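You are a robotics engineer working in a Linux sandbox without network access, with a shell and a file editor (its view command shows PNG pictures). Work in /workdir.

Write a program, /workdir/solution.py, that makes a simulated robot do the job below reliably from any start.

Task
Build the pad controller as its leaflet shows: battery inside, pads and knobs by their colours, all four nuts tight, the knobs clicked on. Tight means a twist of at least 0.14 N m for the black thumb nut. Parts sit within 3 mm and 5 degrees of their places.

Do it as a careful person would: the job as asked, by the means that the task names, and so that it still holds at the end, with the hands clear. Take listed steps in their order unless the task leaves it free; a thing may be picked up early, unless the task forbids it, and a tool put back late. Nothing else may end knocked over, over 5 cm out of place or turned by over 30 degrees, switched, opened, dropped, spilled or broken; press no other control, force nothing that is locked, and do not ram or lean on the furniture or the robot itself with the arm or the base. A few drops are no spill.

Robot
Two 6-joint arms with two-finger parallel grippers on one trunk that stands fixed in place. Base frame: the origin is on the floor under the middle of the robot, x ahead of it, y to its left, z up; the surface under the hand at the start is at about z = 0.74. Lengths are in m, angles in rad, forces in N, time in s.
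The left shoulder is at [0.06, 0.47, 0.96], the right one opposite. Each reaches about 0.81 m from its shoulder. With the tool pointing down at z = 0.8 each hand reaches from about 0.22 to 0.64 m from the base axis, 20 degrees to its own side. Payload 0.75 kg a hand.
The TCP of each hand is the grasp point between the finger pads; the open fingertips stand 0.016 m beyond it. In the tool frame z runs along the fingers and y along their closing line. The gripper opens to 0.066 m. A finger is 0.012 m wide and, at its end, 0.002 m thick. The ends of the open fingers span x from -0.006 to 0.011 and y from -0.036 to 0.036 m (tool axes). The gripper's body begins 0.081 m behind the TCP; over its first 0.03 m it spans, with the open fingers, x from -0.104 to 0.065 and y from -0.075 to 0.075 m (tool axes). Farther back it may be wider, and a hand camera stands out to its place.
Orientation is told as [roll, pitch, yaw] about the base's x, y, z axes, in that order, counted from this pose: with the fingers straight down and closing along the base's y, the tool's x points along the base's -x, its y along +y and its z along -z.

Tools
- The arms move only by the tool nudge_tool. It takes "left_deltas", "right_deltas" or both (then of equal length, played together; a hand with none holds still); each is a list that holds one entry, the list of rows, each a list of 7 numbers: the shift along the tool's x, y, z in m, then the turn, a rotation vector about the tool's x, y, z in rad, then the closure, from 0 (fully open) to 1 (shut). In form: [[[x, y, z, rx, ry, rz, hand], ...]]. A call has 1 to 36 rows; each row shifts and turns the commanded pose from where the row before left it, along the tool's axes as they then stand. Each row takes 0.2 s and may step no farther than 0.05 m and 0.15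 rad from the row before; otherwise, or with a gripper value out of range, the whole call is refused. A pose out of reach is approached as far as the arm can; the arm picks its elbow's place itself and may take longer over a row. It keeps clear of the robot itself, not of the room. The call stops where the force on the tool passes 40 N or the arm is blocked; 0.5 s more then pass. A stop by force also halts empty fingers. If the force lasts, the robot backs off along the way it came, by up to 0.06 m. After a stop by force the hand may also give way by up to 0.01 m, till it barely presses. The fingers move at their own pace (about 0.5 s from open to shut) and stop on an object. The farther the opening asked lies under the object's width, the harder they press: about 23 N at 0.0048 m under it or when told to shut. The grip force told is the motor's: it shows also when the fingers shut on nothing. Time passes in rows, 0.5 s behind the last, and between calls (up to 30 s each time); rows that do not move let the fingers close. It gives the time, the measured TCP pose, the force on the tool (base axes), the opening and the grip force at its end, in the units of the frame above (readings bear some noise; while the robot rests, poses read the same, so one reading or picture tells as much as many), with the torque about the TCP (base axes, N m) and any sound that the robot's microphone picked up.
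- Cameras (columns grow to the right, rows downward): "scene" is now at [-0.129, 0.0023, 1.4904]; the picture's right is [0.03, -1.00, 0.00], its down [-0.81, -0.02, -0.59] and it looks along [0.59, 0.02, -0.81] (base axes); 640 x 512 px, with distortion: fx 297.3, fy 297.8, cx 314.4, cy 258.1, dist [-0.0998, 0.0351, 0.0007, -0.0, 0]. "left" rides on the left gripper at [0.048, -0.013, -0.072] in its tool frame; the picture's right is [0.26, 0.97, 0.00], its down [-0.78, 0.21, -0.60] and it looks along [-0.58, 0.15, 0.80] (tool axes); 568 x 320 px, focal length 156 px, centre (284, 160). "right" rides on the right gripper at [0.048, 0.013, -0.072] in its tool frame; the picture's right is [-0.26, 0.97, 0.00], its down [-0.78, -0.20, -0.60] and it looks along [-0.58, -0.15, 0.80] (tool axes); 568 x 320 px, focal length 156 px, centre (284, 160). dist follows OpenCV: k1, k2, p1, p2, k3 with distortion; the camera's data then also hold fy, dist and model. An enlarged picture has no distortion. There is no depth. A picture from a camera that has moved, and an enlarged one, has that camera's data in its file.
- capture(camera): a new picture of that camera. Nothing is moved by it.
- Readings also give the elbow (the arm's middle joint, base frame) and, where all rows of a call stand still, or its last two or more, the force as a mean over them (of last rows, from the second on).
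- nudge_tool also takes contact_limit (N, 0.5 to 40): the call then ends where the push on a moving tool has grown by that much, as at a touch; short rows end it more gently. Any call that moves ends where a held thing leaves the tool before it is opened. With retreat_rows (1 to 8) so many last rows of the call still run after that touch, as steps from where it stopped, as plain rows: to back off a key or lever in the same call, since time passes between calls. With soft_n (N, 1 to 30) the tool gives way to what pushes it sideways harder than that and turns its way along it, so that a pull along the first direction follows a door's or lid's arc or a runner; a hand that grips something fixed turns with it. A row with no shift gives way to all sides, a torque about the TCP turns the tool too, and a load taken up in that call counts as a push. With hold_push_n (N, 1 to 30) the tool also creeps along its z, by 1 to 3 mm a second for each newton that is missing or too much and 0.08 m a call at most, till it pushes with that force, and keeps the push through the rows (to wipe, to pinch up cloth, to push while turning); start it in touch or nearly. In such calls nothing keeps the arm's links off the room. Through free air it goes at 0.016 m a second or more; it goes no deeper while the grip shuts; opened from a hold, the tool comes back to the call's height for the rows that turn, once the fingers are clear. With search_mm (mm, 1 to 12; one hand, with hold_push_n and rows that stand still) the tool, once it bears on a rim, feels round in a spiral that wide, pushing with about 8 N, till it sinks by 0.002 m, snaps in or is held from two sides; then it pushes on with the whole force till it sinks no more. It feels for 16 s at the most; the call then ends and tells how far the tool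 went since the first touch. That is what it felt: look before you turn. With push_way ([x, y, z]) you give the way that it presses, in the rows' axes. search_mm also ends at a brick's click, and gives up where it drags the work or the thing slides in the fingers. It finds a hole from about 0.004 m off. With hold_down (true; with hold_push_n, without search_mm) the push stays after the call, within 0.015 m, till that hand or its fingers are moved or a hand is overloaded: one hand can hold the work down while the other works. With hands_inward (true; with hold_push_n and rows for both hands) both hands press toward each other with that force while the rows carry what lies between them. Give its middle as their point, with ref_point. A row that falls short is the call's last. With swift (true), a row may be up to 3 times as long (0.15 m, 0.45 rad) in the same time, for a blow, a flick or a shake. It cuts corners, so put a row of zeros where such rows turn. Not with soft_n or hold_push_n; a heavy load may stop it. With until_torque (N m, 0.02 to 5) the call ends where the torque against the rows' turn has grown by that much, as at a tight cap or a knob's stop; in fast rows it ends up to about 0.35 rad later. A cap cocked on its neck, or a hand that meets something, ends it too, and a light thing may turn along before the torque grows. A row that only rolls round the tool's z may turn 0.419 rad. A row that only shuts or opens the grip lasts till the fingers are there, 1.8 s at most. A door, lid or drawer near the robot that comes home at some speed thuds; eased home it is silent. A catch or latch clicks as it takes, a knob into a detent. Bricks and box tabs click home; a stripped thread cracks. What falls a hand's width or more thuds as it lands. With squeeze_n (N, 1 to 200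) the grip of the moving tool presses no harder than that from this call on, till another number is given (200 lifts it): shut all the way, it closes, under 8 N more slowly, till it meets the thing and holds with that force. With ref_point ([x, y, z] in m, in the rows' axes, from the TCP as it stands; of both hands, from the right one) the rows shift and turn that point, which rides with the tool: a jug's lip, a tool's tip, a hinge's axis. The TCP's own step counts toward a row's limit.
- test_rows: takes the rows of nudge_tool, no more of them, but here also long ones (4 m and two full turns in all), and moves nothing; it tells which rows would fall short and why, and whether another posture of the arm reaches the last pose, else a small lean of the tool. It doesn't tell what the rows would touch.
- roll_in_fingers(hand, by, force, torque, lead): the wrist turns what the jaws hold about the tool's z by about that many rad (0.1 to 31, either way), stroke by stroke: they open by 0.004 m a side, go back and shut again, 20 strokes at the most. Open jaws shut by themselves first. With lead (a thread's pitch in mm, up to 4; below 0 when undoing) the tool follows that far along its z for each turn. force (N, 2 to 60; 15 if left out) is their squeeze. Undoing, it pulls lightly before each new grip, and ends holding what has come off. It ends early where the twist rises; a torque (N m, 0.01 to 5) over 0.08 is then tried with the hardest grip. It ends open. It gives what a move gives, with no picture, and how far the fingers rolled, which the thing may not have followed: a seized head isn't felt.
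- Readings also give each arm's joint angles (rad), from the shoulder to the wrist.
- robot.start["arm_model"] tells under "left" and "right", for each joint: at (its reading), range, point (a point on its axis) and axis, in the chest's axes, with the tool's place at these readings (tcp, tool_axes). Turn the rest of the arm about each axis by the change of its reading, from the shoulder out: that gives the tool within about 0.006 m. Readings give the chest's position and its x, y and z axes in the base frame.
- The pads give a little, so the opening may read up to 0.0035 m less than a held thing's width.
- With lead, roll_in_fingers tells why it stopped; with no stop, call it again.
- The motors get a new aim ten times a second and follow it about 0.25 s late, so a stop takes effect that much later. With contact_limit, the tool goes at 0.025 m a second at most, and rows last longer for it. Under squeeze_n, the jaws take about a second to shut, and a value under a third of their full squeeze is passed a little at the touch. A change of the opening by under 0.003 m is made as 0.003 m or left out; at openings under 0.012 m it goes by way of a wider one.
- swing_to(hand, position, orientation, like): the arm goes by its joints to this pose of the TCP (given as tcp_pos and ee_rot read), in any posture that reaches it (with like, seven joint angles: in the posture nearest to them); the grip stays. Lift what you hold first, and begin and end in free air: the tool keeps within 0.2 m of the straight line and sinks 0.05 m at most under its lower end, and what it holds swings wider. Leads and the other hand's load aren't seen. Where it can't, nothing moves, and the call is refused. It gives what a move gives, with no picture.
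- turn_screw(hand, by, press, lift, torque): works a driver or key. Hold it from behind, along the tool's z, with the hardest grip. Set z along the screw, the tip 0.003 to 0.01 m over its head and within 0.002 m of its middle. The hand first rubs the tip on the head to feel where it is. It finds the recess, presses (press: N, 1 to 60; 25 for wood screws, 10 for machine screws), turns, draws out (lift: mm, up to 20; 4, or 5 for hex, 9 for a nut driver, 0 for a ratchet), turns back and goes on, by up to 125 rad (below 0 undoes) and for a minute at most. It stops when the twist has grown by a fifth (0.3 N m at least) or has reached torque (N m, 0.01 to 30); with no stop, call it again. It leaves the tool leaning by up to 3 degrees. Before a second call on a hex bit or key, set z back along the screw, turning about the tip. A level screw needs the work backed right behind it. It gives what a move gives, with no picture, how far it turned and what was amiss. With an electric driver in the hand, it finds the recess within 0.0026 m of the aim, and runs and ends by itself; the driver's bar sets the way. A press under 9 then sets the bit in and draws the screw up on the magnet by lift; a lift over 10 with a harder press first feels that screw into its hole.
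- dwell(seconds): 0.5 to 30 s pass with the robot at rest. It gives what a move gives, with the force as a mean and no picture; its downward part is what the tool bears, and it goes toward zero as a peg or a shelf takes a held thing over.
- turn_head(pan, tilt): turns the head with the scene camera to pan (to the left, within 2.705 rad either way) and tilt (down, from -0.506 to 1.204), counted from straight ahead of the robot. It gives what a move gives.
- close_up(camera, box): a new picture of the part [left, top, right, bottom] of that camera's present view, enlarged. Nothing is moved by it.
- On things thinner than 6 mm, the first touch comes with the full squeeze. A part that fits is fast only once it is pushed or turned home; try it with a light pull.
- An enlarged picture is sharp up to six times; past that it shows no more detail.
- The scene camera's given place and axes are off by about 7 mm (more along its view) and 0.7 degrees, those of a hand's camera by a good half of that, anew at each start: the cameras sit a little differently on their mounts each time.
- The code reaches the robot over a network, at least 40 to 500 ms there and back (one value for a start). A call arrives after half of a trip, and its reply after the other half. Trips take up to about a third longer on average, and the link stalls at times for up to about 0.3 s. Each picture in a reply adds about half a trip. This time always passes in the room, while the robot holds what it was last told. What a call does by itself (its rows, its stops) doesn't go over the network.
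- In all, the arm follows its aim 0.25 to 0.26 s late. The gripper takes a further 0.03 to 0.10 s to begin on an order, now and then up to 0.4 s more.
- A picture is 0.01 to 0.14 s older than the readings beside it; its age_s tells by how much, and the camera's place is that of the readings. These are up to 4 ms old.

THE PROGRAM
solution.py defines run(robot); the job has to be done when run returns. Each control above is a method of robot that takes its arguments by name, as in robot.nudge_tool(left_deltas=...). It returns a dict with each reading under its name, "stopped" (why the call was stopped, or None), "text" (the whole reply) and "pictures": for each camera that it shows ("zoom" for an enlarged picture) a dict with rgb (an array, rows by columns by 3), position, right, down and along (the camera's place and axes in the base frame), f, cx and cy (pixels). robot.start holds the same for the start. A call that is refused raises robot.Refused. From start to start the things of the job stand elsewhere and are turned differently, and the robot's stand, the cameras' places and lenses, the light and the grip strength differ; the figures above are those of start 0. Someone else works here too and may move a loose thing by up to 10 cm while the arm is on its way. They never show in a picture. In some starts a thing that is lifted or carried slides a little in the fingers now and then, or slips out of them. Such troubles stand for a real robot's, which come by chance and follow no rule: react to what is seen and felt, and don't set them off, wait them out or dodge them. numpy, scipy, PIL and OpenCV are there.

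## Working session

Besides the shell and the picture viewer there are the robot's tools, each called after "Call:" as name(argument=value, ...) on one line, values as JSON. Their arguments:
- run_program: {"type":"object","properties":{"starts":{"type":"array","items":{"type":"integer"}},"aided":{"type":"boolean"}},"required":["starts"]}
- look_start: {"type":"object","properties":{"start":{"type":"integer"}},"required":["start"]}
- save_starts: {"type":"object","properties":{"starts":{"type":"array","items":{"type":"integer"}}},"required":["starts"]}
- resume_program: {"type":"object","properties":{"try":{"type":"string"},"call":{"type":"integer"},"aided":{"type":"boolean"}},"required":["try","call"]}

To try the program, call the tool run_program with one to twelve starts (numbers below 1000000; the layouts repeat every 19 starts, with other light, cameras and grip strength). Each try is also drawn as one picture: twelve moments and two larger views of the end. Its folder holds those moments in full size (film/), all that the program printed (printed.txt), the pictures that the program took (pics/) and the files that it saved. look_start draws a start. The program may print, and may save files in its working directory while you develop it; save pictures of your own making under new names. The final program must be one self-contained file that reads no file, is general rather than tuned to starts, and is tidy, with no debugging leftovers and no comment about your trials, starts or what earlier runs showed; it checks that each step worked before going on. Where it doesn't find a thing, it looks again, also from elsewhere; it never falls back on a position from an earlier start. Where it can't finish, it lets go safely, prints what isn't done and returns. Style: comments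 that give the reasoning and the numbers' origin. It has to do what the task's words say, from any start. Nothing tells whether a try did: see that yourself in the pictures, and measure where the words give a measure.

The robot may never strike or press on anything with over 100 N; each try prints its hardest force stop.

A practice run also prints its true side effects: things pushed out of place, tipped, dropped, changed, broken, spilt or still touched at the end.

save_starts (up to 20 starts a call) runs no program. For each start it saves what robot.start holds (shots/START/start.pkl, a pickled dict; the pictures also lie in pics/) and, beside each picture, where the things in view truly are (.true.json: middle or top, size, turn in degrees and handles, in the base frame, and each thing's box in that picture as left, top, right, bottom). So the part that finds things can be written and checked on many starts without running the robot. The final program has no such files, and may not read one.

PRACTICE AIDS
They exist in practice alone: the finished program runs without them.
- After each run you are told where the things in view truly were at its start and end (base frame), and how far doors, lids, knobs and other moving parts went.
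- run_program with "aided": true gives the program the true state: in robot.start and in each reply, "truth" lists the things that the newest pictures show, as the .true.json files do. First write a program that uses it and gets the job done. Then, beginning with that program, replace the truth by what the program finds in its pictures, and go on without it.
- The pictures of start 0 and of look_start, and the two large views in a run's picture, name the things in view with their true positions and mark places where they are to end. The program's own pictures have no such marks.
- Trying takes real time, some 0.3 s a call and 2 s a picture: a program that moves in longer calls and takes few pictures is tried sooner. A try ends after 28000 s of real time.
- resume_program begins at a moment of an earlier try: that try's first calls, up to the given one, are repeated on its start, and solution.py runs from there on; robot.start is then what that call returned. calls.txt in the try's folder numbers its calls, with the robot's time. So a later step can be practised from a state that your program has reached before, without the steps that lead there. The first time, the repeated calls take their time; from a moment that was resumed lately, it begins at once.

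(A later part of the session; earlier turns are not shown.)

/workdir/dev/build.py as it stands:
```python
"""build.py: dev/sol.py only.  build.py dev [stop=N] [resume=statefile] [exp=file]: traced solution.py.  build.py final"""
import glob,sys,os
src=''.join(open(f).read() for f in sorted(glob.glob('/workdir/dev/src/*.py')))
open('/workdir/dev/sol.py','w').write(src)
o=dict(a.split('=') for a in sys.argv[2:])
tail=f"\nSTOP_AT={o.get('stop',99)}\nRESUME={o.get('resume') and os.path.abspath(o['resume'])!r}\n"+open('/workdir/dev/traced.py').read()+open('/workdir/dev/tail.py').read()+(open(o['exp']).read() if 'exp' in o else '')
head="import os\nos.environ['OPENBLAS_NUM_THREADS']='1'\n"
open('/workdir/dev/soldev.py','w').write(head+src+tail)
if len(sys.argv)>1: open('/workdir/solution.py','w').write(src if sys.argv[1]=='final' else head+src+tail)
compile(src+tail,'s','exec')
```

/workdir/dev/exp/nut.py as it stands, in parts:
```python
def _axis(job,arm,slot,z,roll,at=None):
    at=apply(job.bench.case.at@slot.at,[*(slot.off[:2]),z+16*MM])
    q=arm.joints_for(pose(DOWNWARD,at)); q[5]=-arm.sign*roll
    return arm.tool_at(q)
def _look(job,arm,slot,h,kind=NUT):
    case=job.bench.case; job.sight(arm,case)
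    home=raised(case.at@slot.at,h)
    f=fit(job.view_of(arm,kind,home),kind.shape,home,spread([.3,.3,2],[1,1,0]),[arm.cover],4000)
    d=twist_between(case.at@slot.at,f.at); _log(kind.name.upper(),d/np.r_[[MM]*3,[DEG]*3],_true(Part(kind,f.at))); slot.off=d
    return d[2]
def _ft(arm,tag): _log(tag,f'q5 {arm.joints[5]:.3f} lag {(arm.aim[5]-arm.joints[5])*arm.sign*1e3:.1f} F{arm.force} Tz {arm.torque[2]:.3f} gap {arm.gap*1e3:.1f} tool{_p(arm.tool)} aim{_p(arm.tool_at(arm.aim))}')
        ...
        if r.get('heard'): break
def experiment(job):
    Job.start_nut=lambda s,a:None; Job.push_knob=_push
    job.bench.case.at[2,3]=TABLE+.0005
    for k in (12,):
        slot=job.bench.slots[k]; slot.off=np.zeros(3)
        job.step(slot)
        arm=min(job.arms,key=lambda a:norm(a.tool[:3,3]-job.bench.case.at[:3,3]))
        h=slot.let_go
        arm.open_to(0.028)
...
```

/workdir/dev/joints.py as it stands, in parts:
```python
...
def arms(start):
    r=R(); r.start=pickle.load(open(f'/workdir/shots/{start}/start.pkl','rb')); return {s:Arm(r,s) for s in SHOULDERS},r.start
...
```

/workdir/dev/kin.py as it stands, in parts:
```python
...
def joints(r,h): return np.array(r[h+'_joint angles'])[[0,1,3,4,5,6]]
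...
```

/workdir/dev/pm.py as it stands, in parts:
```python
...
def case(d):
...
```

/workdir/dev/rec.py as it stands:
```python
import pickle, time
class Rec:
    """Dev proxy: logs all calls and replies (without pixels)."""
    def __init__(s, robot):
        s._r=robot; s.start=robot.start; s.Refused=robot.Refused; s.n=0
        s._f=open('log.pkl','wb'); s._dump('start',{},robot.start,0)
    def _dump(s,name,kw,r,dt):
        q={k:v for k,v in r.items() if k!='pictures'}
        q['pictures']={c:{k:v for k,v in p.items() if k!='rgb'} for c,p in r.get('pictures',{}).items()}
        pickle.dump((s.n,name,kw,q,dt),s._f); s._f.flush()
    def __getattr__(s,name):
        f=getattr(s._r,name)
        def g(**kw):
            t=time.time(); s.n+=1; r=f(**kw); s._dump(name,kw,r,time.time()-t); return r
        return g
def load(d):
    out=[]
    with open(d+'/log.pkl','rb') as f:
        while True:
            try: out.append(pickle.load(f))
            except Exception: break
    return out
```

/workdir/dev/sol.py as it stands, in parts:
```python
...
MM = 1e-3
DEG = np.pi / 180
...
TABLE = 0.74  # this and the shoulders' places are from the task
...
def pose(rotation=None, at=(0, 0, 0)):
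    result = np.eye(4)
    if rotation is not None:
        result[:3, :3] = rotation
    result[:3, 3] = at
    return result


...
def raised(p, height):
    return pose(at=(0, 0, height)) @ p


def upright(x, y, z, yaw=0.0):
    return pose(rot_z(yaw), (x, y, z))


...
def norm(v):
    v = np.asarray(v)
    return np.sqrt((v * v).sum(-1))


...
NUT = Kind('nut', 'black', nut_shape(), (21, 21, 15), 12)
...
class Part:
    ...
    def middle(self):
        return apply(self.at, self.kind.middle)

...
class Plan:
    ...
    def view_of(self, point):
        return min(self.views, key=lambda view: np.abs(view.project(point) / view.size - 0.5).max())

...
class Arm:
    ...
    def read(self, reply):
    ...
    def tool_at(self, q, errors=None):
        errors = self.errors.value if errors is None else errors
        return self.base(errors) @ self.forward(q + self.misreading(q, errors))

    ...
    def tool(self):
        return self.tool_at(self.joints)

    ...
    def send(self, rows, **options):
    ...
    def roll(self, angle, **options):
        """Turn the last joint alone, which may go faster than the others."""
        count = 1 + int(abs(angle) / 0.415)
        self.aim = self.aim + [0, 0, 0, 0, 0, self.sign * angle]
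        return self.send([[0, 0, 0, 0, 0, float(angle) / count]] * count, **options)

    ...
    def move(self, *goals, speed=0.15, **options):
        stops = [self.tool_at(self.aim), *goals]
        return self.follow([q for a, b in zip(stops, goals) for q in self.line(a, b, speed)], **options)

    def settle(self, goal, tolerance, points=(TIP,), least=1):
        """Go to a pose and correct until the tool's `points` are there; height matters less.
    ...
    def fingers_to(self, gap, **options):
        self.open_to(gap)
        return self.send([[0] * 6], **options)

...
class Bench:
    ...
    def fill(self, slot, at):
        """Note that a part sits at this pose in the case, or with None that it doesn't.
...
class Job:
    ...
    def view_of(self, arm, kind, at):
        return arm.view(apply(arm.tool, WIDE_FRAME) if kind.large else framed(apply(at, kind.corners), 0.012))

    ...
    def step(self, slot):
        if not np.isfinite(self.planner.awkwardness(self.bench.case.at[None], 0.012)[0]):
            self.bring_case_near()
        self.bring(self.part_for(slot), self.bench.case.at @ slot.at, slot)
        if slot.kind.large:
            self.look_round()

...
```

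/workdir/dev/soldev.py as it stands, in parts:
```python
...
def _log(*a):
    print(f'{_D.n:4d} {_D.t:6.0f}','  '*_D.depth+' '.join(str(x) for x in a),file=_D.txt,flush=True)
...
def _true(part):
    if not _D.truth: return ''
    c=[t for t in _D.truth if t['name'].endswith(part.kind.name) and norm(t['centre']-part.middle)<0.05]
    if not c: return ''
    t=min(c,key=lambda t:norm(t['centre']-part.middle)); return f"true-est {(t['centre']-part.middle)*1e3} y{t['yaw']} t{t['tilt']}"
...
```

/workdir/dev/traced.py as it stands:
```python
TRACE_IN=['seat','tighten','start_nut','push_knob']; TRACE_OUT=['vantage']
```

```bash
cd /workdir; cut -c1-200 runs/017_start0/trace.txt | grep -v -e fingers_to -e 'fit#' -e ' sight right case' | sed -n '8,200p'
```

```text
 509    617   > mount right slot nut [86. 58.] (86.0 58.0 -701.1 y30.0 t0.0)
 512    620     sight_load right = None held tip-in-part [-4.7 -0.   4.6] up-in-tool [ 0.1 -0.1] gap 19.8 true-est [-2.8  9.2 -0.8] y-29.0 t1  
 515    623     settle (286.0 -72.7 75.1 y-150.0 t0.1) 0.90 arr(4, 3) = 0.19  [3 calls] 
 515    623     > seat right (286.0 -72.7 66.1 y-150.0 t0.1) 2.00
 520    627       lower right (286.0 -72.7 66.1 y-150.0 t0.1) = 0.24 F[ 0.  -0.5  9.5] tool(286.7 -72.8 66.4 y-150.1 t0.2) [5 calls] 
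 526    631     is_seated right nut(286.2 -73.2 45.8 y-149.9 t0.1) (285.7 -73.6 45.9 y-149.8 t0.1) = True (286.5 -74.3 45.9 y-149.7 t0.1) true-est [-2.5  9.3 -1.4] y-29.0 t0  
 529    633 NUT [-1.   0.5  7.1 -0.2 -0.5  0. ] true-est [-2.5  9.1 -2. ] y-29.0 t0
 531    635 settle (286.5 -74.0 79.5 y-138.0 t0.0) 1.50 = 0.46  [2 calls] 
 532    635 open q5 -2.800 lag -0.1 F[0.2 0.  1. ] Tz -0.020 gap 28.2 tool(286.1 -74.0 67.0 y-138.1 t0.2) aim(286.4 -74.0 66.6 y-138.1 t0.0)
 533    637 shut q5 -2.798 lag -1.9 F[-0.1 -0.3  4.1] Tz 0.030 gap 19.8 tool(285.7 -74.2 65.6 y-138.3 t0.3) aim(286.4 -74.0 66.6 y-138.1 t0.0)
 534    637 pressed q5 -2.798 lag -1.9 F[-0.2  0.1  6.5] Tz 0.000 gap 19.8 tool(285.7 -74.2 65.6 y-138.3 t0.3) aim(286.4 -74.0 65.6 y-138.1 t0.0)
 535    641 whole q5 2.785 lag 15.3 F[1.4 0.6 4.9] Tz 0.010 gap 19.8 tool(285.9 -74.3 64.7 y-98.3 t0.3) aim(286.4 -74.0 65.6 y-98.9 t0.0)
 537    646 back q5 -2.790 lag -10.1 F[-0.3 -1.2  0.8] Tz -0.010 gap 27.8 tool(284.6 -75.9 61.7 y-138.7 t0.4) aim(286.4 -74.0 65.6 y-138.1 t0.0)
 539    646 NUT [-0.9  0.2  5.4 -1.2  0.5 -0. ] true-est [-2.3  9.  -1.2] y10.0 t0
 540    646 open q5 -2.791 lag -6.1 F[-0.6 -0.8  1.3] Tz -0.050 gap 27.8 tool(284.8 -76.0 61.6 y-138.5 t0.4) aim(285.9 -74.5 63.8 y-138.2 t0.1)
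 541    648 shut q5 -2.798 lag 0.5 F[0.9 1.7 5.7] Tz 0.000 gap 20.2 tool(284.7 -75.9 61.3 y-138.0 t0.4) aim(285.9 -74.5 63.8 y-138.2 t0.1)
 542    649 pressed q5 -2.797 lag 0.1 F[ 0.9 -0.4  6.9] Tz -0.050 gap 20.2 tool(284.7 -75.8 61.2 y-138.0 t0.3) aim(285.9 -74.5 62.8 y-138.2 t0.1)
 543    652 whole q5 2.798 lag 5.1 F[-1.7 -3.9  3.7] Tz -0.020 gap 20.2 tool(285.7 -77.6 60.3 y-98.8 t0.7) aim(285.9 -74.5 62.8 y-99.0 t0.1)
 545    657 back q5 -2.801 lag 0.9 F[-1.  -2.5  1.9] Tz 0.000 gap 28.2 tool(284.7 -76.6 59.6 y-138.0 t0.7) aim(285.9 -74.5 62.8 y-138.0 t0.1)
 547    657 NUT [-1.   0.6  4.7 -0.6  1.2 -0. ] true-est [-2.5  9.2 -0.5] y51.0 t0
 548    658 open q5 -2.803 lag 2.1 F[ 3.3  5.2 -2. ] Tz -0.010 gap 28.2 tool(287.5 -76.4 63.2 y-138.3 t0.1) aim(286.9 -76.2 63.7 y-138.2 t0.0)
 549    660 shut q5 -2.804 lag 3.1 F[ 3.2  5.4 -0.1] Tz 0.000 gap 19.8 tool(287.2 -76.7 63.3 y-138.2 t0.2) aim(286.9 -76.2 63.7 y-138.2 t0.0)
 550    661 pressed q5 -2.804 lag 3.5 F[-1.1  0.   7.2] Tz -0.050 gap 19.8 tool(287.4 -76.8 63.3 y-138.2 t0.2) aim(286.9 -76.2 62.7 y-138.2 t0.0)
 551    664 whole q5 2.792 lag 7.2 F[ 0.6 -0.1  3.2] Tz -0.030 gap 19.8 tool(286.7 -76.5 62.2 y-98.6 t0.1) aim(286.9 -76.2 62.7 y-99.1 t0.0)
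 553    668 back q5 -2.789 lag -11.0 F[-2.3 -1.9  1.4] Tz 0.000 gap 27.8 tool(287.4 -77.8 60.5 y-138.9 t0.2) aim(286.9 -76.2 62.7 y-138.3 t0.0)
 555    668 NUT [-1.1  0.3  3.8 -1.1  1.2  0. ] true-est [-3.2  8.8 -0.7] y94.0 t0
 556    669 open q5 -2.802 lag 1.6 F[ 1.5  1.6 -3.2] Tz 0.010 gap 27.8 tool(286.7 -79.7 61.3 y-138.1 t0.7) aim(287.1 -77.6 62.8 y-138.3 t0.2)
 557    670 shut q5 -2.803 lag 2.1 F[ 1.2  4.2 -0.7] Tz 0.050 gap 20.2 tool(285.9 -79.2 61.6 y-138.1 t0.7) aim(287.1 -77.6 62.8 y-138.3 t0.2)
 558    671 pressed q5 -2.803 lag 2.2 F[-3.1 -4.4  4.5] Tz 0.030 gap 20.2 tool(286.0 -79.1 61.5 y-138.1 t0.7) aim(287.1 -77.6 61.8 y-138.3 t0.2)
 559    675 whole q5 2.792 lag 7.0 F[-3.5 -4.8  4.9] Tz 0.010 gap 19.8 tool(287.0 -79.8 60.6 y-98.8 t0.6) aim(287.1 -77.6 61.8 y-99.1 t0.2)
 561    680 back q5 -2.796 lag -4.1 F[-0.1 -0.7  0.7] Tz 0.030 gap 27.8 tool(287.3 -79.2 59.4 y-138.6 t0.5) aim(287.1 -77.6 61.8 y-138.3 t0.2)
 563    680 NUT [-1.   0.3  2.7 -1.6  1.  -0. ] true-est [-2.6  8.4 -0.5] y130.0 t0
 564    681 open q5 -2.806 lag 4.2 F[ 2.4  4.  -2.8] Tz 0.000 gap 27.8 tool(288.2 -78.1 62.9 y-138.3 t0.1) aim(287.9 -78.1 63.2 y-138.4 t0.0)
 565    682 shut q5 -2.805 lag 2.8 F[ 3.2  4.7 -1.1] Tz 0.010 gap 20.2 tool(288.4 -78.2 63.1 y-138.4 t0.1) aim(287.9 -78.1 63.2 y-138.4 t0.0)
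 566    683 pressed q5 -2.802 lag 0.1 F[ 0.  -0.5  4.2] Tz -0.030 gap 20.2 tool(288.5 -78.2 63.1 y-138.6 t0.2) aim(287.9 -78.1 62.2 y-138.4 t0.0)
 567    686 whole q5 2.789 lag 8.9 F[-0.3 -0.7  0.6] Tz 0.000 gap 20.2 tool(287.2 -78.8 61.6 y-98.7 t0.0) aim(287.9 -78.1 62.2 y-99.2 t0.0)
 569    691 back q5 -2.794 lag -6.0 F[1.2 1.3 1.1] Tz 0.060 gap 28.2 tool(287.7 -78.9 60.6 y-138.9 t0.1) aim(287.9 -78.1 62.2 y-138.5 t0.0)
 571    691 NUT [-1.   0.5  2.  -0.5  1.   0. ] true-est [-3.   9.4 -0.8] y171.0 t0
 572    692 open q5 -2.798 lag -1.6 F[ 1.3  3.3 -3. ] Tz 0.000 gap 28.2 tool(288.2 -80.3 61.5 y-138.7 t0.3) aim(288.2 -79.6 62.8 y-138.6 t0.1)
 573    693 shut q5 -2.799 lag -0.2 F[1.4 2.7 0.4] Tz 0.000 gap 19.8 tool(287.9 -80.1 63.1 y-138.7 t0.2) aim(288.2 -79.6 62.8 y-138.6 t0.1)
 574    694 pressed q5 -2.800 lag 0.9 F[-1.1 -1.4 10. ] Tz -0.010 gap 19.8 tool(288.3 -79.9 62.8 y-138.7 t0.1) aim(288.2 -79.6 61.8 y-138.6 t0.1)
 575    698 whole q5 2.794 lag 6.7 F[-1.2 -1.2  1.7] Tz 0.000 gap 19.8 tool(287.9 -79.9 61.9 y-99.1 t0.1) aim(288.2 -79.6 61.8 y-99.4 t0.1)
 577    702 back q5 -2.792 lag -7.6 F[-1.9 -0.9 -0.1] Tz 0.000 gap 27.8 tool(288.1 -81.0 59.9 y-139.0 t0.3) aim(288.2 -79.6 61.8 y-138.5 t0.1)
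 579    702 NUT [-1.2  0.5  1.2 -0.6  0.   0. ] true-est [-2.8  9.  -0.8] y-146.0 t0
 580    703 open q5 -2.796 lag -2.6 F[-0.4 -0.1 -3.9] Tz -0.010 gap 27.8 tool(287.6 -81.5 61.7 y-138.8 t0.3) aim(288.4 -80.4 62.7 y-138.7 t0.1)
 581    704 shut q5 -2.799 lag 0.4 F[ 0.7  0.5 -0.2] Tz -0.010 gap 19.8 tool(287.7 -81.5 62.4 y-138.7 t0.4) aim(288.4 -80.4 62.7 y-138.7 t0.1)
 582    704 pressed q5 -2.801 lag 2.3 F[-1.9 -3.3  3.8] Tz -0.010 gap 19.8 tool(287.7 -81.5 62.2 y-138.6 t0.4) aim(288.4 -80.4 61.7 y-138.7 t0.1)
 583    705 step q5 -2.605 lag 6.6 F[-1.6 -3.1  8.2] Tz -0.010 gap 19.8 tool(287.6 -81.3 62.2 y-149.8 t0.5) aim(288.4 -80.4 61.7 y-150.2 t0.1)
 584    706 step q5 -2.410 lag 10.9 F[-1.6 -3.8  4.7] Tz 0.040 gap 19.8 tool(287.5 -81.2 62.1 y-161.0 t0.4) aim(288.4 -80.4 61.7 y-161.6 t0.1)
 585    707 step q5 -2.199 lag -0.4 F[-1.2 -2.4  6. ] Tz -0.020 gap 19.8 tool(287.6 -81.0 62.1 y-173.0 t0.4) aim(288.4 -80.4 61.7 y-173.1 t0.1)
 586    708 step q5 -2.010 lag 11.2 F[-1.5 -1.6  7.2] Tz 0.050 gap 19.8 tool(287.4 -81.0 62.0 y176.1 t0.3) aim(288.4 -80.4 61.7 y175.5 t0.1)
 587    708 step q5 -1.814 lag 14.7 F[-2.2 -2.8  5.1] Tz 0.040 gap 19.8 tool(287.4 -80.9 62.0 y164.8 t0.3) aim(288.4 -80.4 61.7 y164.0 t0.1)
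 588    709 step q5 -1.608 lag 9.1 F[-0.8 -0.9  5.9] Tz 0.070 gap 19.8 tool(287.5 -80.8 62.1 y153.0 t0.2) aim(288.4 -80.4 61.7 y152.6 t0.1)
 589    710 step q5 -1.411 lag 11.7 F[-1.2 -1.4  6.6] Tz 0.050 gap 19.8 tool(287.6 -80.7 62.0 y141.6 t0.2) aim(288.4 -80.4 61.7 y141.1 t0.1)
 590    711 step q5 -1.207 lag 7.8 F[-2.8 -2.4  1.7] Tz -0.010 gap 19.8 tool(287.7 -80.6 62.0 y130.0 t0.2) aim(288.4 -80.4 61.7 y129.6 t0.1)
 591    712 step q5 -1.008 lag 9.2 F[-2.3 -4.   2.5] Tz 0.000 gap 19.8 tool(287.8 -80.5 62.0 y118.7 t0.1) aim(288.4 -80.4 61.7 y118.2 t0.1)
 592    712 step q5 -0.805 lag 5.7 F[-1.6 -3.3  2.2] Tz -0.020 gap 19.8 tool(287.9 -80.5 61.9 y107.0 t0.1) aim(288.4 -80.4 61.7 y106.7 t0.1)
 593    713 step q5 -0.606 lag 6.8 F[-1.4 -2.8  4.4] Tz 0.040 gap 19.8 tool(288.3 -80.3 61.9 y95.5 t0.1) aim(288.4 -80.4 61.7 y95.3 t0.1)
 594    714 step q5 -0.402 lag 3.5 F[-1.8 -3.9  1.8] Tz -0.020 gap 19.8 tool(288.4 -80.3 61.9 y83.9 t0.1) aim(288.4 -80.4 61.7 y83.8 t0.1)
 595    715 step q5 -0.211 lag 11.8 F[-0.6 -0.4  5.2] Tz 0.040 gap 19.8 tool(288.6 -80.3 61.8 y72.9 t0.1) aim(288.4 -80.4 61.7 y72.3 t0.1)
 596    716 step q5 -0.009 lag 10.3 F[-2.3 -4.2  2.4] Tz 0.020 gap 19.8 tool(288.6 -80.4 61.8 y61.3 t0.1) aim(288.4 -80.4 61.7 y60.9 t0.1)
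 597    716 step q5 0.186 lag 15.2 F[-1.5 -0.9  6.6] Tz 0.060 gap 19.8 tool(288.8 -80.5 61.7 y50.1 t0.2) aim(288.4 -80.4 61.7 y49.4 t0.1)
 598    717 step q5 0.390 lag 11.4 F[-0.5 -2.1  6.2] Tz 0.050 gap 19.8 tool(288.7 -80.7 61.9 y38.5 t0.2) aim(288.4 -80.4 61.7 y38.0 t0.1)
 599    718 step q5 0.588 lag 13.5 F[-0.4 -1.1  7.6] Tz 0.030 gap 19.8 tool(288.8 -80.8 61.9 y27.1 t0.1) aim(288.4 -80.4 61.7 y26.5 t0.1)
 600    719 step q5 0.788 lag 13.6 F[-0.2  0.4  7.9] Tz 0.050 gap 19.8 tool(288.9 -80.9 61.8 y15.6 t0.1) aim(288.4 -80.4 61.7 y15.0 t0.1)
 601    720 step q5 0.989 lag 12.6 F[-0.3 -0.9  6.4] Tz 0.030 gap 19.8 tool(288.9 -81.0 61.8 y4.1 t0.2) aim(288.4 -80.4 61.7 y3.6 t0.1)
 602    720 step q5 1.187 lag 13.7 F[-0.9 -1.2  7.2] Tz 0.070 gap 19.8 tool(288.9 -81.1 61.8 y-7.3 t0.1) aim(288.4 -80.4 61.7 y-7.9 t0.1)
 603    721 step q5 1.388 lag 12.9 F[ 0.1 -0.8  7. ] Tz 0.040 gap 19.8 tool(289.1 -81.2 61.5 y-18.9 t0.2) aim(288.4 -80.4 61.7 y-19.3 t0.1)
 604    722 step q5 1.580 lag 21.3 F[-1.7 -4.2  6.9] Tz 0.130 gap 19.8 tool(289.0 -81.3 61.5 y-29.8 t0.2) aim(288.4 -80.4 61.7 y-30.8 t0.1)
 605    723 step q5 1.768 lag 32.9 F[-1.6 -3.7  4.8] Tz 0.210 gap 19.8 tool(289.0 -81.4 61.4 y-40.6 t0.3) aim(288.4 -80.4 61.7 y-42.3 t0.1)
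 606    723 step q5 1.981 lag 20.5 F[-1.3 -2.7  4.5] Tz 0.160 gap 19.8 tool(288.8 -81.5 61.3 y-52.8 t0.3) aim(288.4 -80.4 61.7 y-53.7 t0.1)
 607    724 step q5 2.171 lag 30.5 F[-0.7 -1.   2.5] Tz 0.230 gap 19.8 tool(288.3 -81.4 61.4 y-63.7 t0.2) aim(288.4 -80.4 61.7 y-65.2 t0.1)
 608    725 step q5 2.370 lag 31.4 F[0.9 1.4 4. ] Tz 0.250 gap 19.8 tool(288.1 -80.6 61.2 y-74.8 t0.1) aim(288.4 -80.4 61.7 y-76.6 t0.1)
 609    726 step q5 2.583 lag 17.6 F[-1.3 -1.   2.9] Tz 0.120 gap 19.8 tool(288.2 -80.9 61.2 y-87.1 t0.1) aim(288.4 -80.4 61.7 y-88.1 t0.1)
 610    726 step q5 2.778 lag 22.9 F[-2.1 -3.2  0.9] Tz 0.150 gap 19.5 tool(288.3 -80.5 61.2 y-98.3 t0.0) aim(288.4 -80.4 61.7 y-99.6 t0.1)
 612    731 back q5 -2.791 lag -9.1 F[-2.1 -3.9  1.5] Tz 0.010 gap 28.5 tool(288.0 -81.1 60.7 y-139.1 t0.2) aim(288.4 -80.4 61.7 y-138.6 t0.1)
 614    731 NUT [-0.9  0.5  0.3  1.2  0.8 -0. ] true-est [-2.7  8.5 -1.2] y-52.0 t0
 615    732 open q5 -2.798 lag -1.2 F[ 1.6  4.2 -3.2] Tz 0.030 gap 28.5 tool(289.2 -80.2 65.0 y-138.8 t0.3) aim(288.9 -80.5 63.9 y-138.7 t0.1)
 616    733 shut q5 -2.801 lag 1.5 F[0.4 2.1 0.5] Tz -0.050 gap 19.8 tool(289.0 -80.7 65.2 y-138.7 t0.1) aim(288.9 -80.5 63.9 y-138.7 t0.1)
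 617    734 pressed q5 -2.801 lag 1.1 F[-0.2 -2.4 12. ] Tz 0.050 gap 19.8 tool(289.2 -80.7 65.0 y-138.7 t0.2) aim(288.9 -80.5 62.9 y-138.7 t0.1)
 618    734 step q5 -2.606 lag 6.6 F[-0.8 -0.3  5.2] Tz 0.060 gap 19.5 tool(289.7 -80.7 64.9 y-149.7 t0.3) aim(288.9 -80.5 62.9 y-150.2 t0.1)
 619    735 step q5 -2.417 lag 17.9 F[-0.4 -0.2  5.7] Tz 0.140 gap 19.5 tool(290.2 -80.8 64.3 y-160.6 t0.3) aim(288.9 -80.5 62.9 y-161.6 t0.1)
 620    736 step q5 -2.205 lag 6.0 F[-0.3 -2.7  3. ] Tz 0.070 gap 19.5 tool(291.4 -81.1 64.4 y-172.9 t0.4) aim(288.9 -80.5 62.9 y-173.1 t0.1)
 621    737 step q5 -2.025 lag 25.3 F[ 1.1 -1.5  2. ] Tz 0.190 gap 19.2 tool(293.6 -81.7 64.5 y176.5 t0.5) aim(288.9 -80.5 62.9 y175.4 t0.1)
 622    738 !! nudge_tool stopped in row 1 (right hand): the held thing left the tool; the commanded pose is now the measured one {'stopped in row 1 (right hand)': 'the held thing left the tool; the c
 622    738 Traceback (most recent call last):
  File "solution.py", line 1852, in run
    (globals().get('experiment') or Job.build)(job)
    ~~~~~~~~~~~~~~~~~~~~~~~~~~~~~~~~~~~~~~~~~~^^^^^
  File "solution.py", line 1895, in experiment
    arm.roll(0.2); _ft(arm,'step')
    ~~~~~~~~^^^^^
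  File "solution.py", line 991, in roll
    return self.send([[0, 0, 0, 0, 0, float(angle) / count]] * count, **options)
           ~~~~~~~~~^^^^^^^^^^^^^^^^^^^^^^^^^^^^^^^^^^^^^^^^^^^^^^^^^^^^^^^^^^^^
  File "solution.py", line 984, in send
    raise Trouble(f"the {self.side} arm was stopped: {reply['stopped']}")
<run_path>.Trouble: the right arm was stopped: stopped in row 1 (right hand): the held thing left the tool; the commanded pose is now the measured one
```

```bash
cd /workdir; python - <<'E'
import sys; sys.path.insert(0,'dev')
from rec import load
L=load('runs/017_start0')
for n,name,kw,r,dt in L:
    if n in (573,575,581,605,616): print(n,{k:v for k,v in r.items() if k.startswith('right') and 'joint' not in k and 'elbow' not in k},round(dt,1))
print([x for x in L if x[0]==581][0][3]['text'])
print(L[-1][3]['text'])
print([t for t in [x for x in L if x[0]==614][0][3]['truth'] if 'nut' in t['name']])
E
grep 'sight right case' runs/017_start0/trace.txt | tail -3
```

```text
573 {'right_tcp_pos': [0.2871, -0.0729, 0.804], 'right_ee_rot': [0.014, -0.016, -2.424], 'right_contact_force': [1.4, 2.7, 0.4], 'right_mean force': [1.31, 3.2, -1.24], 'right_torque': [-0.05, -0.05, 0.0], 'right_finger_gap': 0.0198, 'right_grip_force': 11.2} 4.0
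575 {'right_tcp_pos': [0.2871, -0.0727, 0.8027], 'right_ee_rot': [0.003, -0.016, -1.733], 'right_contact_force': [-1.2, -1.2, 1.7], 'right_torque': [0.02, 0.11, 0.0], 'right_finger_gap': 0.0198, 'right_grip_force': 10.6} 15.0
581 {'right_tcp_pos': [0.2869, -0.0743, 0.8033], 'right_ee_rot': [0.016, -0.019, -2.424], 'right_contact_force': [0.7, 0.5, -0.2], 'right_mean force': [0.73, 1.29, -1.02], 'right_torque': [0.08, -0.03, -0.01], 'right_finger_gap': 0.0198, 'right_grip_force': 23.2} 3.0
605 {'right_tcp_pos': [0.2882, -0.0742, 0.8023], 'right_ee_rot': [-0.018, -0.011, -0.712], 'right_contact_force': [-1.6, -3.7, 4.8], 'right_torque': [0.04, 0.0, 0.21], 'right_finger_gap': 0.0198, 'right_grip_force': 22.5} 2.8
616 {'right_tcp_pos': [0.2882, -0.0735, 0.806], 'right_ee_rot': [0.012, -0.011, -2.425], 'right_contact_force': [0.4, 2.1, 0.5], 'right_mean force': [1.59, 3.02, -0.96], 'right_torque': [0.14, 0.01, -0.05], 'right_finger_gap': 0.0198, 'right_grip_force': 22.6} 2.5
time: 703.8
left_tcp_pos: [0.3559, 0.4833, 1.0016]
left_ee_rot: [0.049, 0.011, -0.034]
left_contact_force: [-1.5, 0.6, 0.9]
left_mean force: [0.01, -0.46, 0.06]
left_torque: [0.0, -0.02, -0.01]
left_finger_gap: 0.0659
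left_grip_force: 0.1
left_joint angles: [-0.012, -0.182, 0.0, 1.969, -0.049, 1.363, -0.038]
left_elbow: [0.0651, 0.4699, 1.266]
right_tcp_pos: [0.2869, -0.0743, 0.8033]
right_ee_rot: [0.016, -0.019, -2.424]
right_contact_force: [0.7, 0.5, -0.2]
right_mean force: [0.73, 1.29, -1.02]
right_torque: [0.08, -0.03, -0.01]
right_finger_gap: 0.0198
right_grip_force: 23.2
right_joint angles: [1.054, 0.588, 0.0, 1.6, -0.01, 0.976, -2.801]
right_elbow: [0.167, -0.282, 1.1771]
right joints allow a turn about the tool's z of: [5.76, -0.175]
chest position: [0.0001, -0.0, 0.9599]
chest axes: [[1.0, 0.0, -0.0001], [0.0, 1.0, 0.0], [0.0001, 0.0, 1.0]]
head pan, tilt: [0.0, 0.878]
time: 738.4
left_tcp_pos: [0.3559, 0.4834, 1.0016]
left_ee_rot: [0.049, 0.011, -0.034]
left_contact_force: [0.4, -1.0, -0.2]
left_torque: [-0.01, 0.02, 0.01]
left_finger_gap: 0.0659
left_grip_force: 0.1
left_joint angles: [-0.012, -0.182, 0.0, 1.969, -0.049, 1.363, -0.038]
left_elbow: [0.0651, 0.4699, 1.266]
right_tcp_pos: [0.2945, -0.0756, 0.805]
right_ee_rot: [0.012, 0.009, 2.85]
right_contact_force: [0.1, -0.3, -0.8]
right_torque: [0.03, -0.02, 0.02]
right_finger_gap: 0.0
right_grip_force: 16.0
right_joint angles: [1.038, 0.585, 0.0, 1.599, -0.014, 0.967, -1.803]
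right_elbow: [0.169, -0.284, 1.177]
right joints allow a turn about the tool's z of: [4.712, -1.222]
chest position: [0.0001, -0.0, 0.9599]
chest axes: [[1.0, 0.0, 0.0], [0.0, 1.0, 0.0], [0.0, 0.0, 1.0]]
head pan, tilt: [0.0, 0.878]
stopped in row 1 (right hand): the held thing left the tool; the commanded pose is now the measured one
[{'name': 'black thumb nut', 'centre': [0.318, 0.171, 0.747], 'size': [0.021, 0.021, 0.015], 'yaw': 106.0, 'tilt': 0, 'foot_top_z': [0.74, 0.755]}, {'name': 'black thumb nut', 'centre': [0.381, -0.11, 0.747], 'size': [0.021, 0.021, 0.015], 'yaw': 36.0, 'tilt': 0, 'foot_top_z': [0.74, 0.755]}, {'name': 'black thumb nut', 'centre': [0.286, -0.072, 0.786], 'size': [0.021, 0.021, 0.015], 'yaw': -52.0, 'tilt': 0, 'foot_top_z': [0.779, 0.794]}, {'name': 'black thumb nut', 'centre': [0.457, -0.303, 0.747], 'size': [0.021, 0.021, 0.015], 'yaw': 77.0, 'tilt': 0, 'foot_top_z': [0.74, 0.755]}]
 570    691 sight right case(370.9 -17.4 0.5 y-178.2 t0.1) = None (371.2 -18.1 0.5 y-178.1 t0.1) true-est [-2.2  9.1 -1.1] y-178.0 t0  
 578    702 sight right case(371.2 -18.1 0.5 y-178.1 t0.1) = None (371.4 -18.3 0.2 y-177.8 t0.1) true-est [-2.4  8.3 -0.8] y-178.0 t0  
 613    731 sight right case(371.4 -18.3 0.2 y-177.8 t0.1) = None (371.5 -18.7 0.6 y-177.6 t0.0) true-est [-2.4  8.7 -1.2] y-177.0 t0  
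```

```bash
cd /workdir
cp runs/015_start0/state_0501_slot11.pkl runs/017_start0/state_0602_slot12.pkl
python - <<'E'
s=open('/workdir/dev/exp/nut.py').read()
s=s[:s.index('def experiment')]+'''
def _yaw(job,arm,slot):
    at=job.bench.case.at@slot.at
    job.view_of(arm,NUT,at); _log('   nut',_true(Part(NUT,at)),'case',_true(job.bench.case))
def _tz(arm,n=3):
    t=[arm.torque[2]]
    for _ in range(n): arm.send([[0]*6]); t.append(arm.torque[2])
    _log('   Tz',np.array(t)*1e3,f'mean {np.mean(t):.3f} lag {(arm.aim[5]-arm.joints[5])*arm.sign*1e3:.1f}')
def experiment(job):
    Job.start_nut=lambda s,a:None; Job.push_knob=_push
    b=job.bench; b.case.at=upright(.3714,-.0183,TABLE+.0003,-177.8*DEG)
    slot=b.slots[12]; slot.off=np.array([-1,.5,0])*MM; b.fill(slot,slot.at)
    b.loose.remove(min((p for p in b.loose if p.kind is NUT),key=lambda p:norm(p.middle[:2]-[.36,-.198])))
    arm=job.arms[1]; arm.read(job.robot.start); arm.aim=arm.joints+[0,0,0,0,0,.0137]; arm.closure=1.; arm.lean=np.zeros(6)
    arm.move(raised(arm.tool_at(arm.aim),0.0001),learn=0)
    _yaw(job,arm,slot)
    for j in range(9):
        arm.roll(0.09); _ft(arm,'step'); _tz(arm,2); _yaw(job,arm,slot)
    arm.fingers_to(0.028); _tz(arm); _yaw(job,arm,slot)
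    for x,z in ((3,4),(4,2.5)):
        h=_look(job,arm,slot,0.0003)
        g=_axis(job,arm,slot,z*MM,-0.5)@pose(at=(-x*MM,0,0))
        arm.settle(raised(g,0.004),0.8*MM,least=2); arm.settle(g,0.6*MM)
        arm.fingers_to(0); _ft(arm,f'shut {x} {z}')
        for j in range(5):
            arm.roll(0.09); _ft(arm,'step'); _tz(arm,2); _yaw(job,arm,slot)
        arm.fingers_to(0.028)
    arm.fingers_to(0)
    for j in range(6):
        arm.roll(-0.05); _ft(arm,'undo'); _tz(arm,2); _yaw(job,arm,slot)
    arm.fingers_to(0.028)
    arm.move(raised(arm.tool,0.04))
    for k in (19,17):
        slot=job.bench.slots[k]
        job.is_seated=lambda *a:True
        job.step(slot)
        arm=min(job.arms,key=lambda a:norm(a.tool[:3,3]-job.bench.case.at[:3,3]))
        _look(job,arm,slot,0.001,slot.kind)
'''
open('/workdir/dev/exp/nut2.py','w').write(s)
E
python dev/build.py dev resume=runs/017_start0/state_0602_slot12.pkl exp=dev/exp/nut2.py
```

```text
(no output)
```

Call:
resume_program(try="017_start0", call=602, aided=true)

```text
start 0: the program ran to its end; ended at 811 s after 136 calls; force stops 0; side effects: none; picture: runs/018_start0/film.png
truly, at the start (base frame, m): pad controller case middle [0.54, -0.005, 0.765], turned -90.0 degrees; block battery middle [0.42, 0.005, 0.748], turned 113.0 degrees; green circuit board middle [0.477, 0.258, 0.768], turned 37.0 degrees; yellow drum pad middle [0.422, 0.118, 0.747], turned 8.0 degrees; green drum pad middle [0.318, 0.308, 0.747], turned -93.0 degrees; blue drum pad middle [0.287, 0.108, 0.747], turned -78.0 degrees; red drum pad middle [0.314, 0.25, 0.747], turned 108.0 degrees; green drum pad middle [0.35, 0.114, 0.747], turned 85.0 degrees; white face plate middle [0.574, -0.271, 0.759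], turned -91.0 degrees; black thumb nut middle [0.393, -0.054, 0.747], turned 16.0 degrees; black thumb nut middle [0.381, -0.11, 0.747], turned 36.0 degrees; black thumb nut middle [0.359, -0.188, 0.747], turned -59.0 degrees; black thumb nut middle [0.457, -0.303, 0.747], turned 77.0 degrees; small orange knob middle [0.321, 0.018, 0.748], turned 103.0 degrees; small black knob middle [0.397, -0.24, 0.748], turned -150.0 degrees; small purple knob middle [0.286, -0.158, 0.748], turned 51.0 degrees
truly, at the end (base frame, m): pad controller case middle [0.368, -0.009, 0.765], turned -178.0 degrees; green circuit board middle [0.368, -0.008, 0.779], turned -178.0 degrees; red drum pad middle [0.422, -0.008, 0.777], turned -178.0 degrees; yellow drum pad middle [0.386, -0.01, 0.777], turned 2.0 degrees; green drum pad middle [0.313, 0.032, 0.777], turned 92.0 degrees; blue drum pad middle [0.421, 0.035, 0.777], turned -88.0 degrees; blue drum pad middle [0.313, -0.012, 0.777], turned -88.0 degrees; red drum pad middle [0.384, 0.034, 0.777], turned -89.0 degrees; yellow drum pad middle [0.348, 0.034, 0.777], turned -88.0 degrees; green drum pad middle [0.35, -0.011, 0.777], turned 92.0 degrees; white face plate middle [0.368, -0.008, 0.778], turned -178.0 degrees; black thumb nut middle [0.318, 0.171, 0.747], turned 106.0 degrees; black thumb nut middle [0.284, -0.069, 0.786], turned -54.0 degrees; black thumb nut middle [0.457, -0.303, 0.747], turned 77.0 degrees; small black knob middle [0.397, -0.24, 0.748], turned -150.0 degrees; small purple knob middle [0.286, -0.158, 0.748], turned 51.0 degrees
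Traceback (most recent call last):
  File "solution.py", line 1852, in run
    (globals().get('experiment') or Job.build)(job)
    ~~~~~~~~~~~~~~~~~~~~~~~~~~~~~~~~~~~~~~~~~~^^^^^
  File "solution.py", line 1909, in experiment
    job.step(slot)
    ~~~~~~~~^^^^^^
  File "solution.py", line 1842, in _saving_step
    with open(f'state_{_D.n:04d}_slot{k}.pkl','wb') as f: _P(f).dump(self.__dict__)
                                                          ~~~~~~~~~~^^^^^^^^^^^^^^^
AttributeError: Can't get local object 'experiment.<locals>.<lambda>'

calls 738 pics 31 real 230 cpu 1
```

```bash
cd /workdir; cut -c1-200 runs/018_start0/trace.txt | grep -v -e fingers_to -e 'fit#' -e 'sight right case' | sed -e 's/ aim(.*//' -e 's/true-est \[[^]]*\]//g' | awk '/ Tz \[|   nut /{sub(/^ *[0-9]+ +[0-9]+ +/,""); printf " | %s",$0; next}{printf "\n%s",$0}' | cut -c1-230
```

```text
 | nut  y-15.0 t0 case  y-177.0 t0
 605    722 step q5 1.283 lag 8.5 F[-0.7 -2.8  3.6] Tz 0.030 gap 19.8 tool(288.9 -81.1 61.6 y-12.7 t0.1) | Tz [30. 20. 50.] mean 0.033 lag 8.4 | nut  y-20.0 t0 case  y-177.0 t0
 609    724 step q5 1.371 lag 9.9 F[-1.3 -2.   3.3] Tz 0.050 gap 19.8 tool(288.8 -81.1 61.5 y-17.8 t0.1) | Tz [50. 30. 70.] mean 0.050 lag 10.0 | nut  y-25.0 t0 case  y-177.0 t0
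 613    727 step q5 1.460 lag 11.7 F[-1.3 -2.3  2.7] Tz 0.070 gap 19.8 tool(288.8 -81.2 61.5 y-22.9 t0.2) | Tz [70. 50. 30.] mean 0.050 lag 6.7 | nut  y-31.0 t0 case  y-177.0 t0
 617    729 step q5 1.547 lag 14.3 F[-0.8 -1.6  3.8] Tz 0.090 gap 19.8 tool(288.8 -81.2 61.5 y-27.9 t0.2) | Tz [ 90. 110.  70.] mean 0.090 lag 10.5 | nut  y-36.0 t0 case  y-177.0 t0
 621    732 step q5 1.626 lag 25.1 F[-2.  -3.9  4.2] Tz 0.150 gap 19.8 tool(288.8 -81.3 61.5 y-32.5 t0.3) | Tz [150. 120.  90.] mean 0.120 lag 18.0 | nut  y-40.0 t0 case  y-177.0 t0
 625    734 step q5 1.716 lag 25.5 F[-0.5 -2.2  4.3] Tz 0.160 gap 19.8 tool(288.8 -81.3 61.4 y-37.6 t0.2) | Tz [160. 180. 120.] mean 0.153 lag 18.5 | nut  y-45.0 t0 case  y-177.0 t0
 629    736 step q5 1.798 lag 32.9 F[-1.7 -3.4  2.6] Tz 0.230 gap 19.8 tool(288.7 -81.3 61.4 y-42.4 t0.2) | Tz [230. 200. 190.] mean 0.207 lag 25.0 | nut  y-49.0 t0 case  y-177.0 t0
 633    739 step q5 1.893 lag 28.3 F[-0.6 -2.1  3.2] Tz 0.190 gap 19.8 tool(288.7 -81.4 61.3 y-47.8 t0.3) | Tz [190. 120. 130.] mean 0.147 lag 19.1 | nut  y-49.0 t0 case  y-177.0 t0
 637    741 step q5 1.990 lag 21.5 F[-1.1 -1.9  3.1] Tz 0.160 gap 19.8 tool(288.6 -81.5 61.2 y-53.3 t0.3) | Tz [160. 130. 110.] mean 0.133 lag 18.6 | nut  y-50.0 t0 case  y-177.0 t0 | Tz [ 0. 30. 40. 20.] mean 0.023 lag 4.9 | nut 
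 647    746 NUT [-0.3  0.   0.3 -1.8 -0.4 -0. ]  y-50.0 t0
 654    755 settle (290.2 -78.1 63.5 y32.4 t0.0) 0.80 = 0.74  [7 calls] 
 661    761 settle (290.2 -78.1 59.5 y32.4 t0.0) 0.60 = 1.13  [7 calls] 
 662    762 shut 3 4 q5 0.501 lag -4.1 F[ 0.6 -0.5 -0.5] Tz 0.030 gap 19.8 tool(290.1 -77.2 60.2 y32.4 t0.2)
 663    763 step q5 0.568 lag 19.0 F[ 0.4 -0.2  0.2] Tz 0.150 gap 19.8 tool(290.5 -77.4 60.2 y28.4 t0.2) | Tz [150. 110. 130.] mean 0.130 lag 14.0 | nut  y-50.0 t0 case  y-178.0 t0
 667    765 step q5 0.649 lag 28.2 F[ 0.4 -0.2 -0.4] Tz 0.260 gap 19.8 tool(290.8 -77.6 60.3 y23.7 t0.2) | Tz [260. 250. 190.] mean 0.233 lag 22.0 | nut  y-51.0 t0 case  y-178.0 t0
 671    768 step q5 0.727 lag 40.0 F[ 0.4 -1.2  0.9] Tz 0.270 gap 19.5 tool(291.0 -77.7 60.6 y19.2 t0.2) | Tz [270. 290. 230.] mean 0.263 lag 28.9 | nut  y-53.0 t0 case  y-178.0 t0
 675    770 step q5 0.832 lag 25.0 F[ 1.6  1.  -0.6] Tz 0.240 gap 19.8 tool(291.4 -77.9 60.4 y13.4 t0.4) | Tz [240. 250. 220.] mean 0.237 lag 19.5 | nut  y-54.0 t0 case  y-178.0 t0
 679    772 step q5 0.923 lag 24.3 F[-0.4 -2.9 -1.1] Tz 0.210 gap 19.8 tool(291.4 -78.1 60.4 y8.1 t0.3) | Tz [210. 200. 160.] mean 0.190 lag 15.1 | nut  y-55.0 t0 case  y-178.0 t0
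 685    775 NUT [-0.   0.6  0.7  0.4 -0.6 -0. ]  y-55.0 t0
 688    778 settle (288.8 -76.3 61.7 y32.7 t0.0) 0.80 = 0.34  [3 calls] 
 689    779 settle (288.8 -76.3 57.7 y32.7 t0.0) 0.60 = 0.52   
 690    780 shut 4 2.5 q5 0.499 lag -1.2 F[-0.2 -0.9  2.4] Tz 0.020 gap 19.8 tool(288.6 -76.4 56.6 y32.5 t0.1)
 691    781 step q5 0.567 lag 21.0 F[0.3 0.1 4.8] Tz 0.150 gap 19.8 tool(288.7 -76.5 56.5 y28.6 t0.1) | Tz [150. 140.  90.] mean 0.127 lag 18.3 | nut  y-55.0 t0 case  y-178.0 t0
 695    783 step q5 0.654 lag 24.2 F[ 0.5 -0.5  4.3] Tz 0.110 gap 19.8 tool(289.0 -76.8 56.6 y23.5 t0.1) | Tz [110. 110.  70.] mean 0.097 lag 21.7 | nut  y-55.0 t0 case  y-178.0 t0
 699    786 step q5 0.736 lag 32.0 F[-0.3 -2.9  2.8] Tz 0.260 gap 19.5 tool(289.1 -77.0 56.6 y18.7 t0.2) | Tz [260. 160. 220.] mean 0.213 lag 25.3 | nut  y-55.0 t0 case  y-178.0 t0
 703    788 step q5 0.816 lag 42.1 F[-0.1 -1.1  3.7] Tz 0.270 gap 19.8 tool(289.4 -77.2 56.5 y14.0 t0.2) | Tz [270. 220. 170.] mean 0.220 lag 31.3 | nut  y-56.0 t0 case  y-179.0 t0
 707    791 step q5 0.927 lag 20.8 F[0.9 0.1 5.4] Tz 0.120 gap 19.8 tool(289.6 -77.3 56.3 y7.9 t0.0) | Tz [120. 150. 160.] mean 0.143 lag 20.8 | nut  y-56.0 t0 case  y-179.0 t0
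 713    796 undo q5 0.912 lag -13.7 F[ 0.5 -0.5  4. ] Tz -0.110 gap 19.8 tool(289.4 -77.3 56.2 y8.7 t0.1) | Tz [-110.  -40.  -60.] mean -0.070 lag -8.4 | nut  y-56.0 t0 case  y-178.0 t0
 717    798 undo q5 0.860 lag -11.8 F[-0.8 -0.6  4.2] Tz -0.080 gap 19.8 tool(289.2 -77.2 56.1 y11.7 t0.1) | Tz [-80. -60. -60.] mean -0.067 lag -5.9 | nut  y-56.0 t0 case  y-178.0 t0
 721    801 undo q5 0.808 lag -10.2 F[-0.4 -0.8  4. ] Tz -0.030 gap 19.8 tool(289.3 -77.2 56.0 y14.5 t0.2) | Tz [-30. -50. -10.] mean -0.030 lag -4.3 | nut  y-55.0 t0 case  y-178.0 t0
 725    803 undo q5 0.759 lag -11.1 F[ 0.4 -1.9  5. ] Tz -0.090 gap 19.5 tool(289.0 -77.1 55.9 y17.3 t0.3) | Tz [-90. -40. -60.] mean -0.063 lag -1.1 | nut  y-55.0 t0 case  y-178.0 t0
 729    805 undo q5 0.716 lag -18.0 F[0.7 1.1 5.8] Tz -0.200 gap 19.5 tool(289.2 -76.9 55.8 y19.7 t0.3) | Tz [-200. -150. -120.] mean -0.157 lag -12.6 | nut  y-55.0 t0 case  y-178.0 t0
 733    808 undo q5 0.671 lag -22.8 F[1.1 0.9 1.6] Tz -0.150 gap 19.5 tool(288.9 -76.9 55.8 y22.3 t0.3) | Tz [-150. -160. -180.] mean -0.163 lag -10.8 | nut  y-54.0 t0 case  y-178.0 t0
 738    811 Traceback (most recent call last):
  File "solution.py", line 1852, in run
    (globals().get('experiment') or Job.build)(job)
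    ~~~~~~~~~~~~~~~~~~~~~~~~~~~~~~~~~~~~~~~~~~^^^^^
  File "solution.py", line 1909, in experiment
    job.step(slot)
    ~~~~~~~~^^^^^^
  File "solution.py", line 1842, in _saving_step
    with open(f'state_{_D.n:04d}_slot{k}.pkl','wb') as f: _P(f).dump(self.__dict__)
                                                          ~~~~~~~~~~^^^^^^^^^^^^^^^
AttributeError: Can't get local object 'experiment.<locals>.<lambda>'
```

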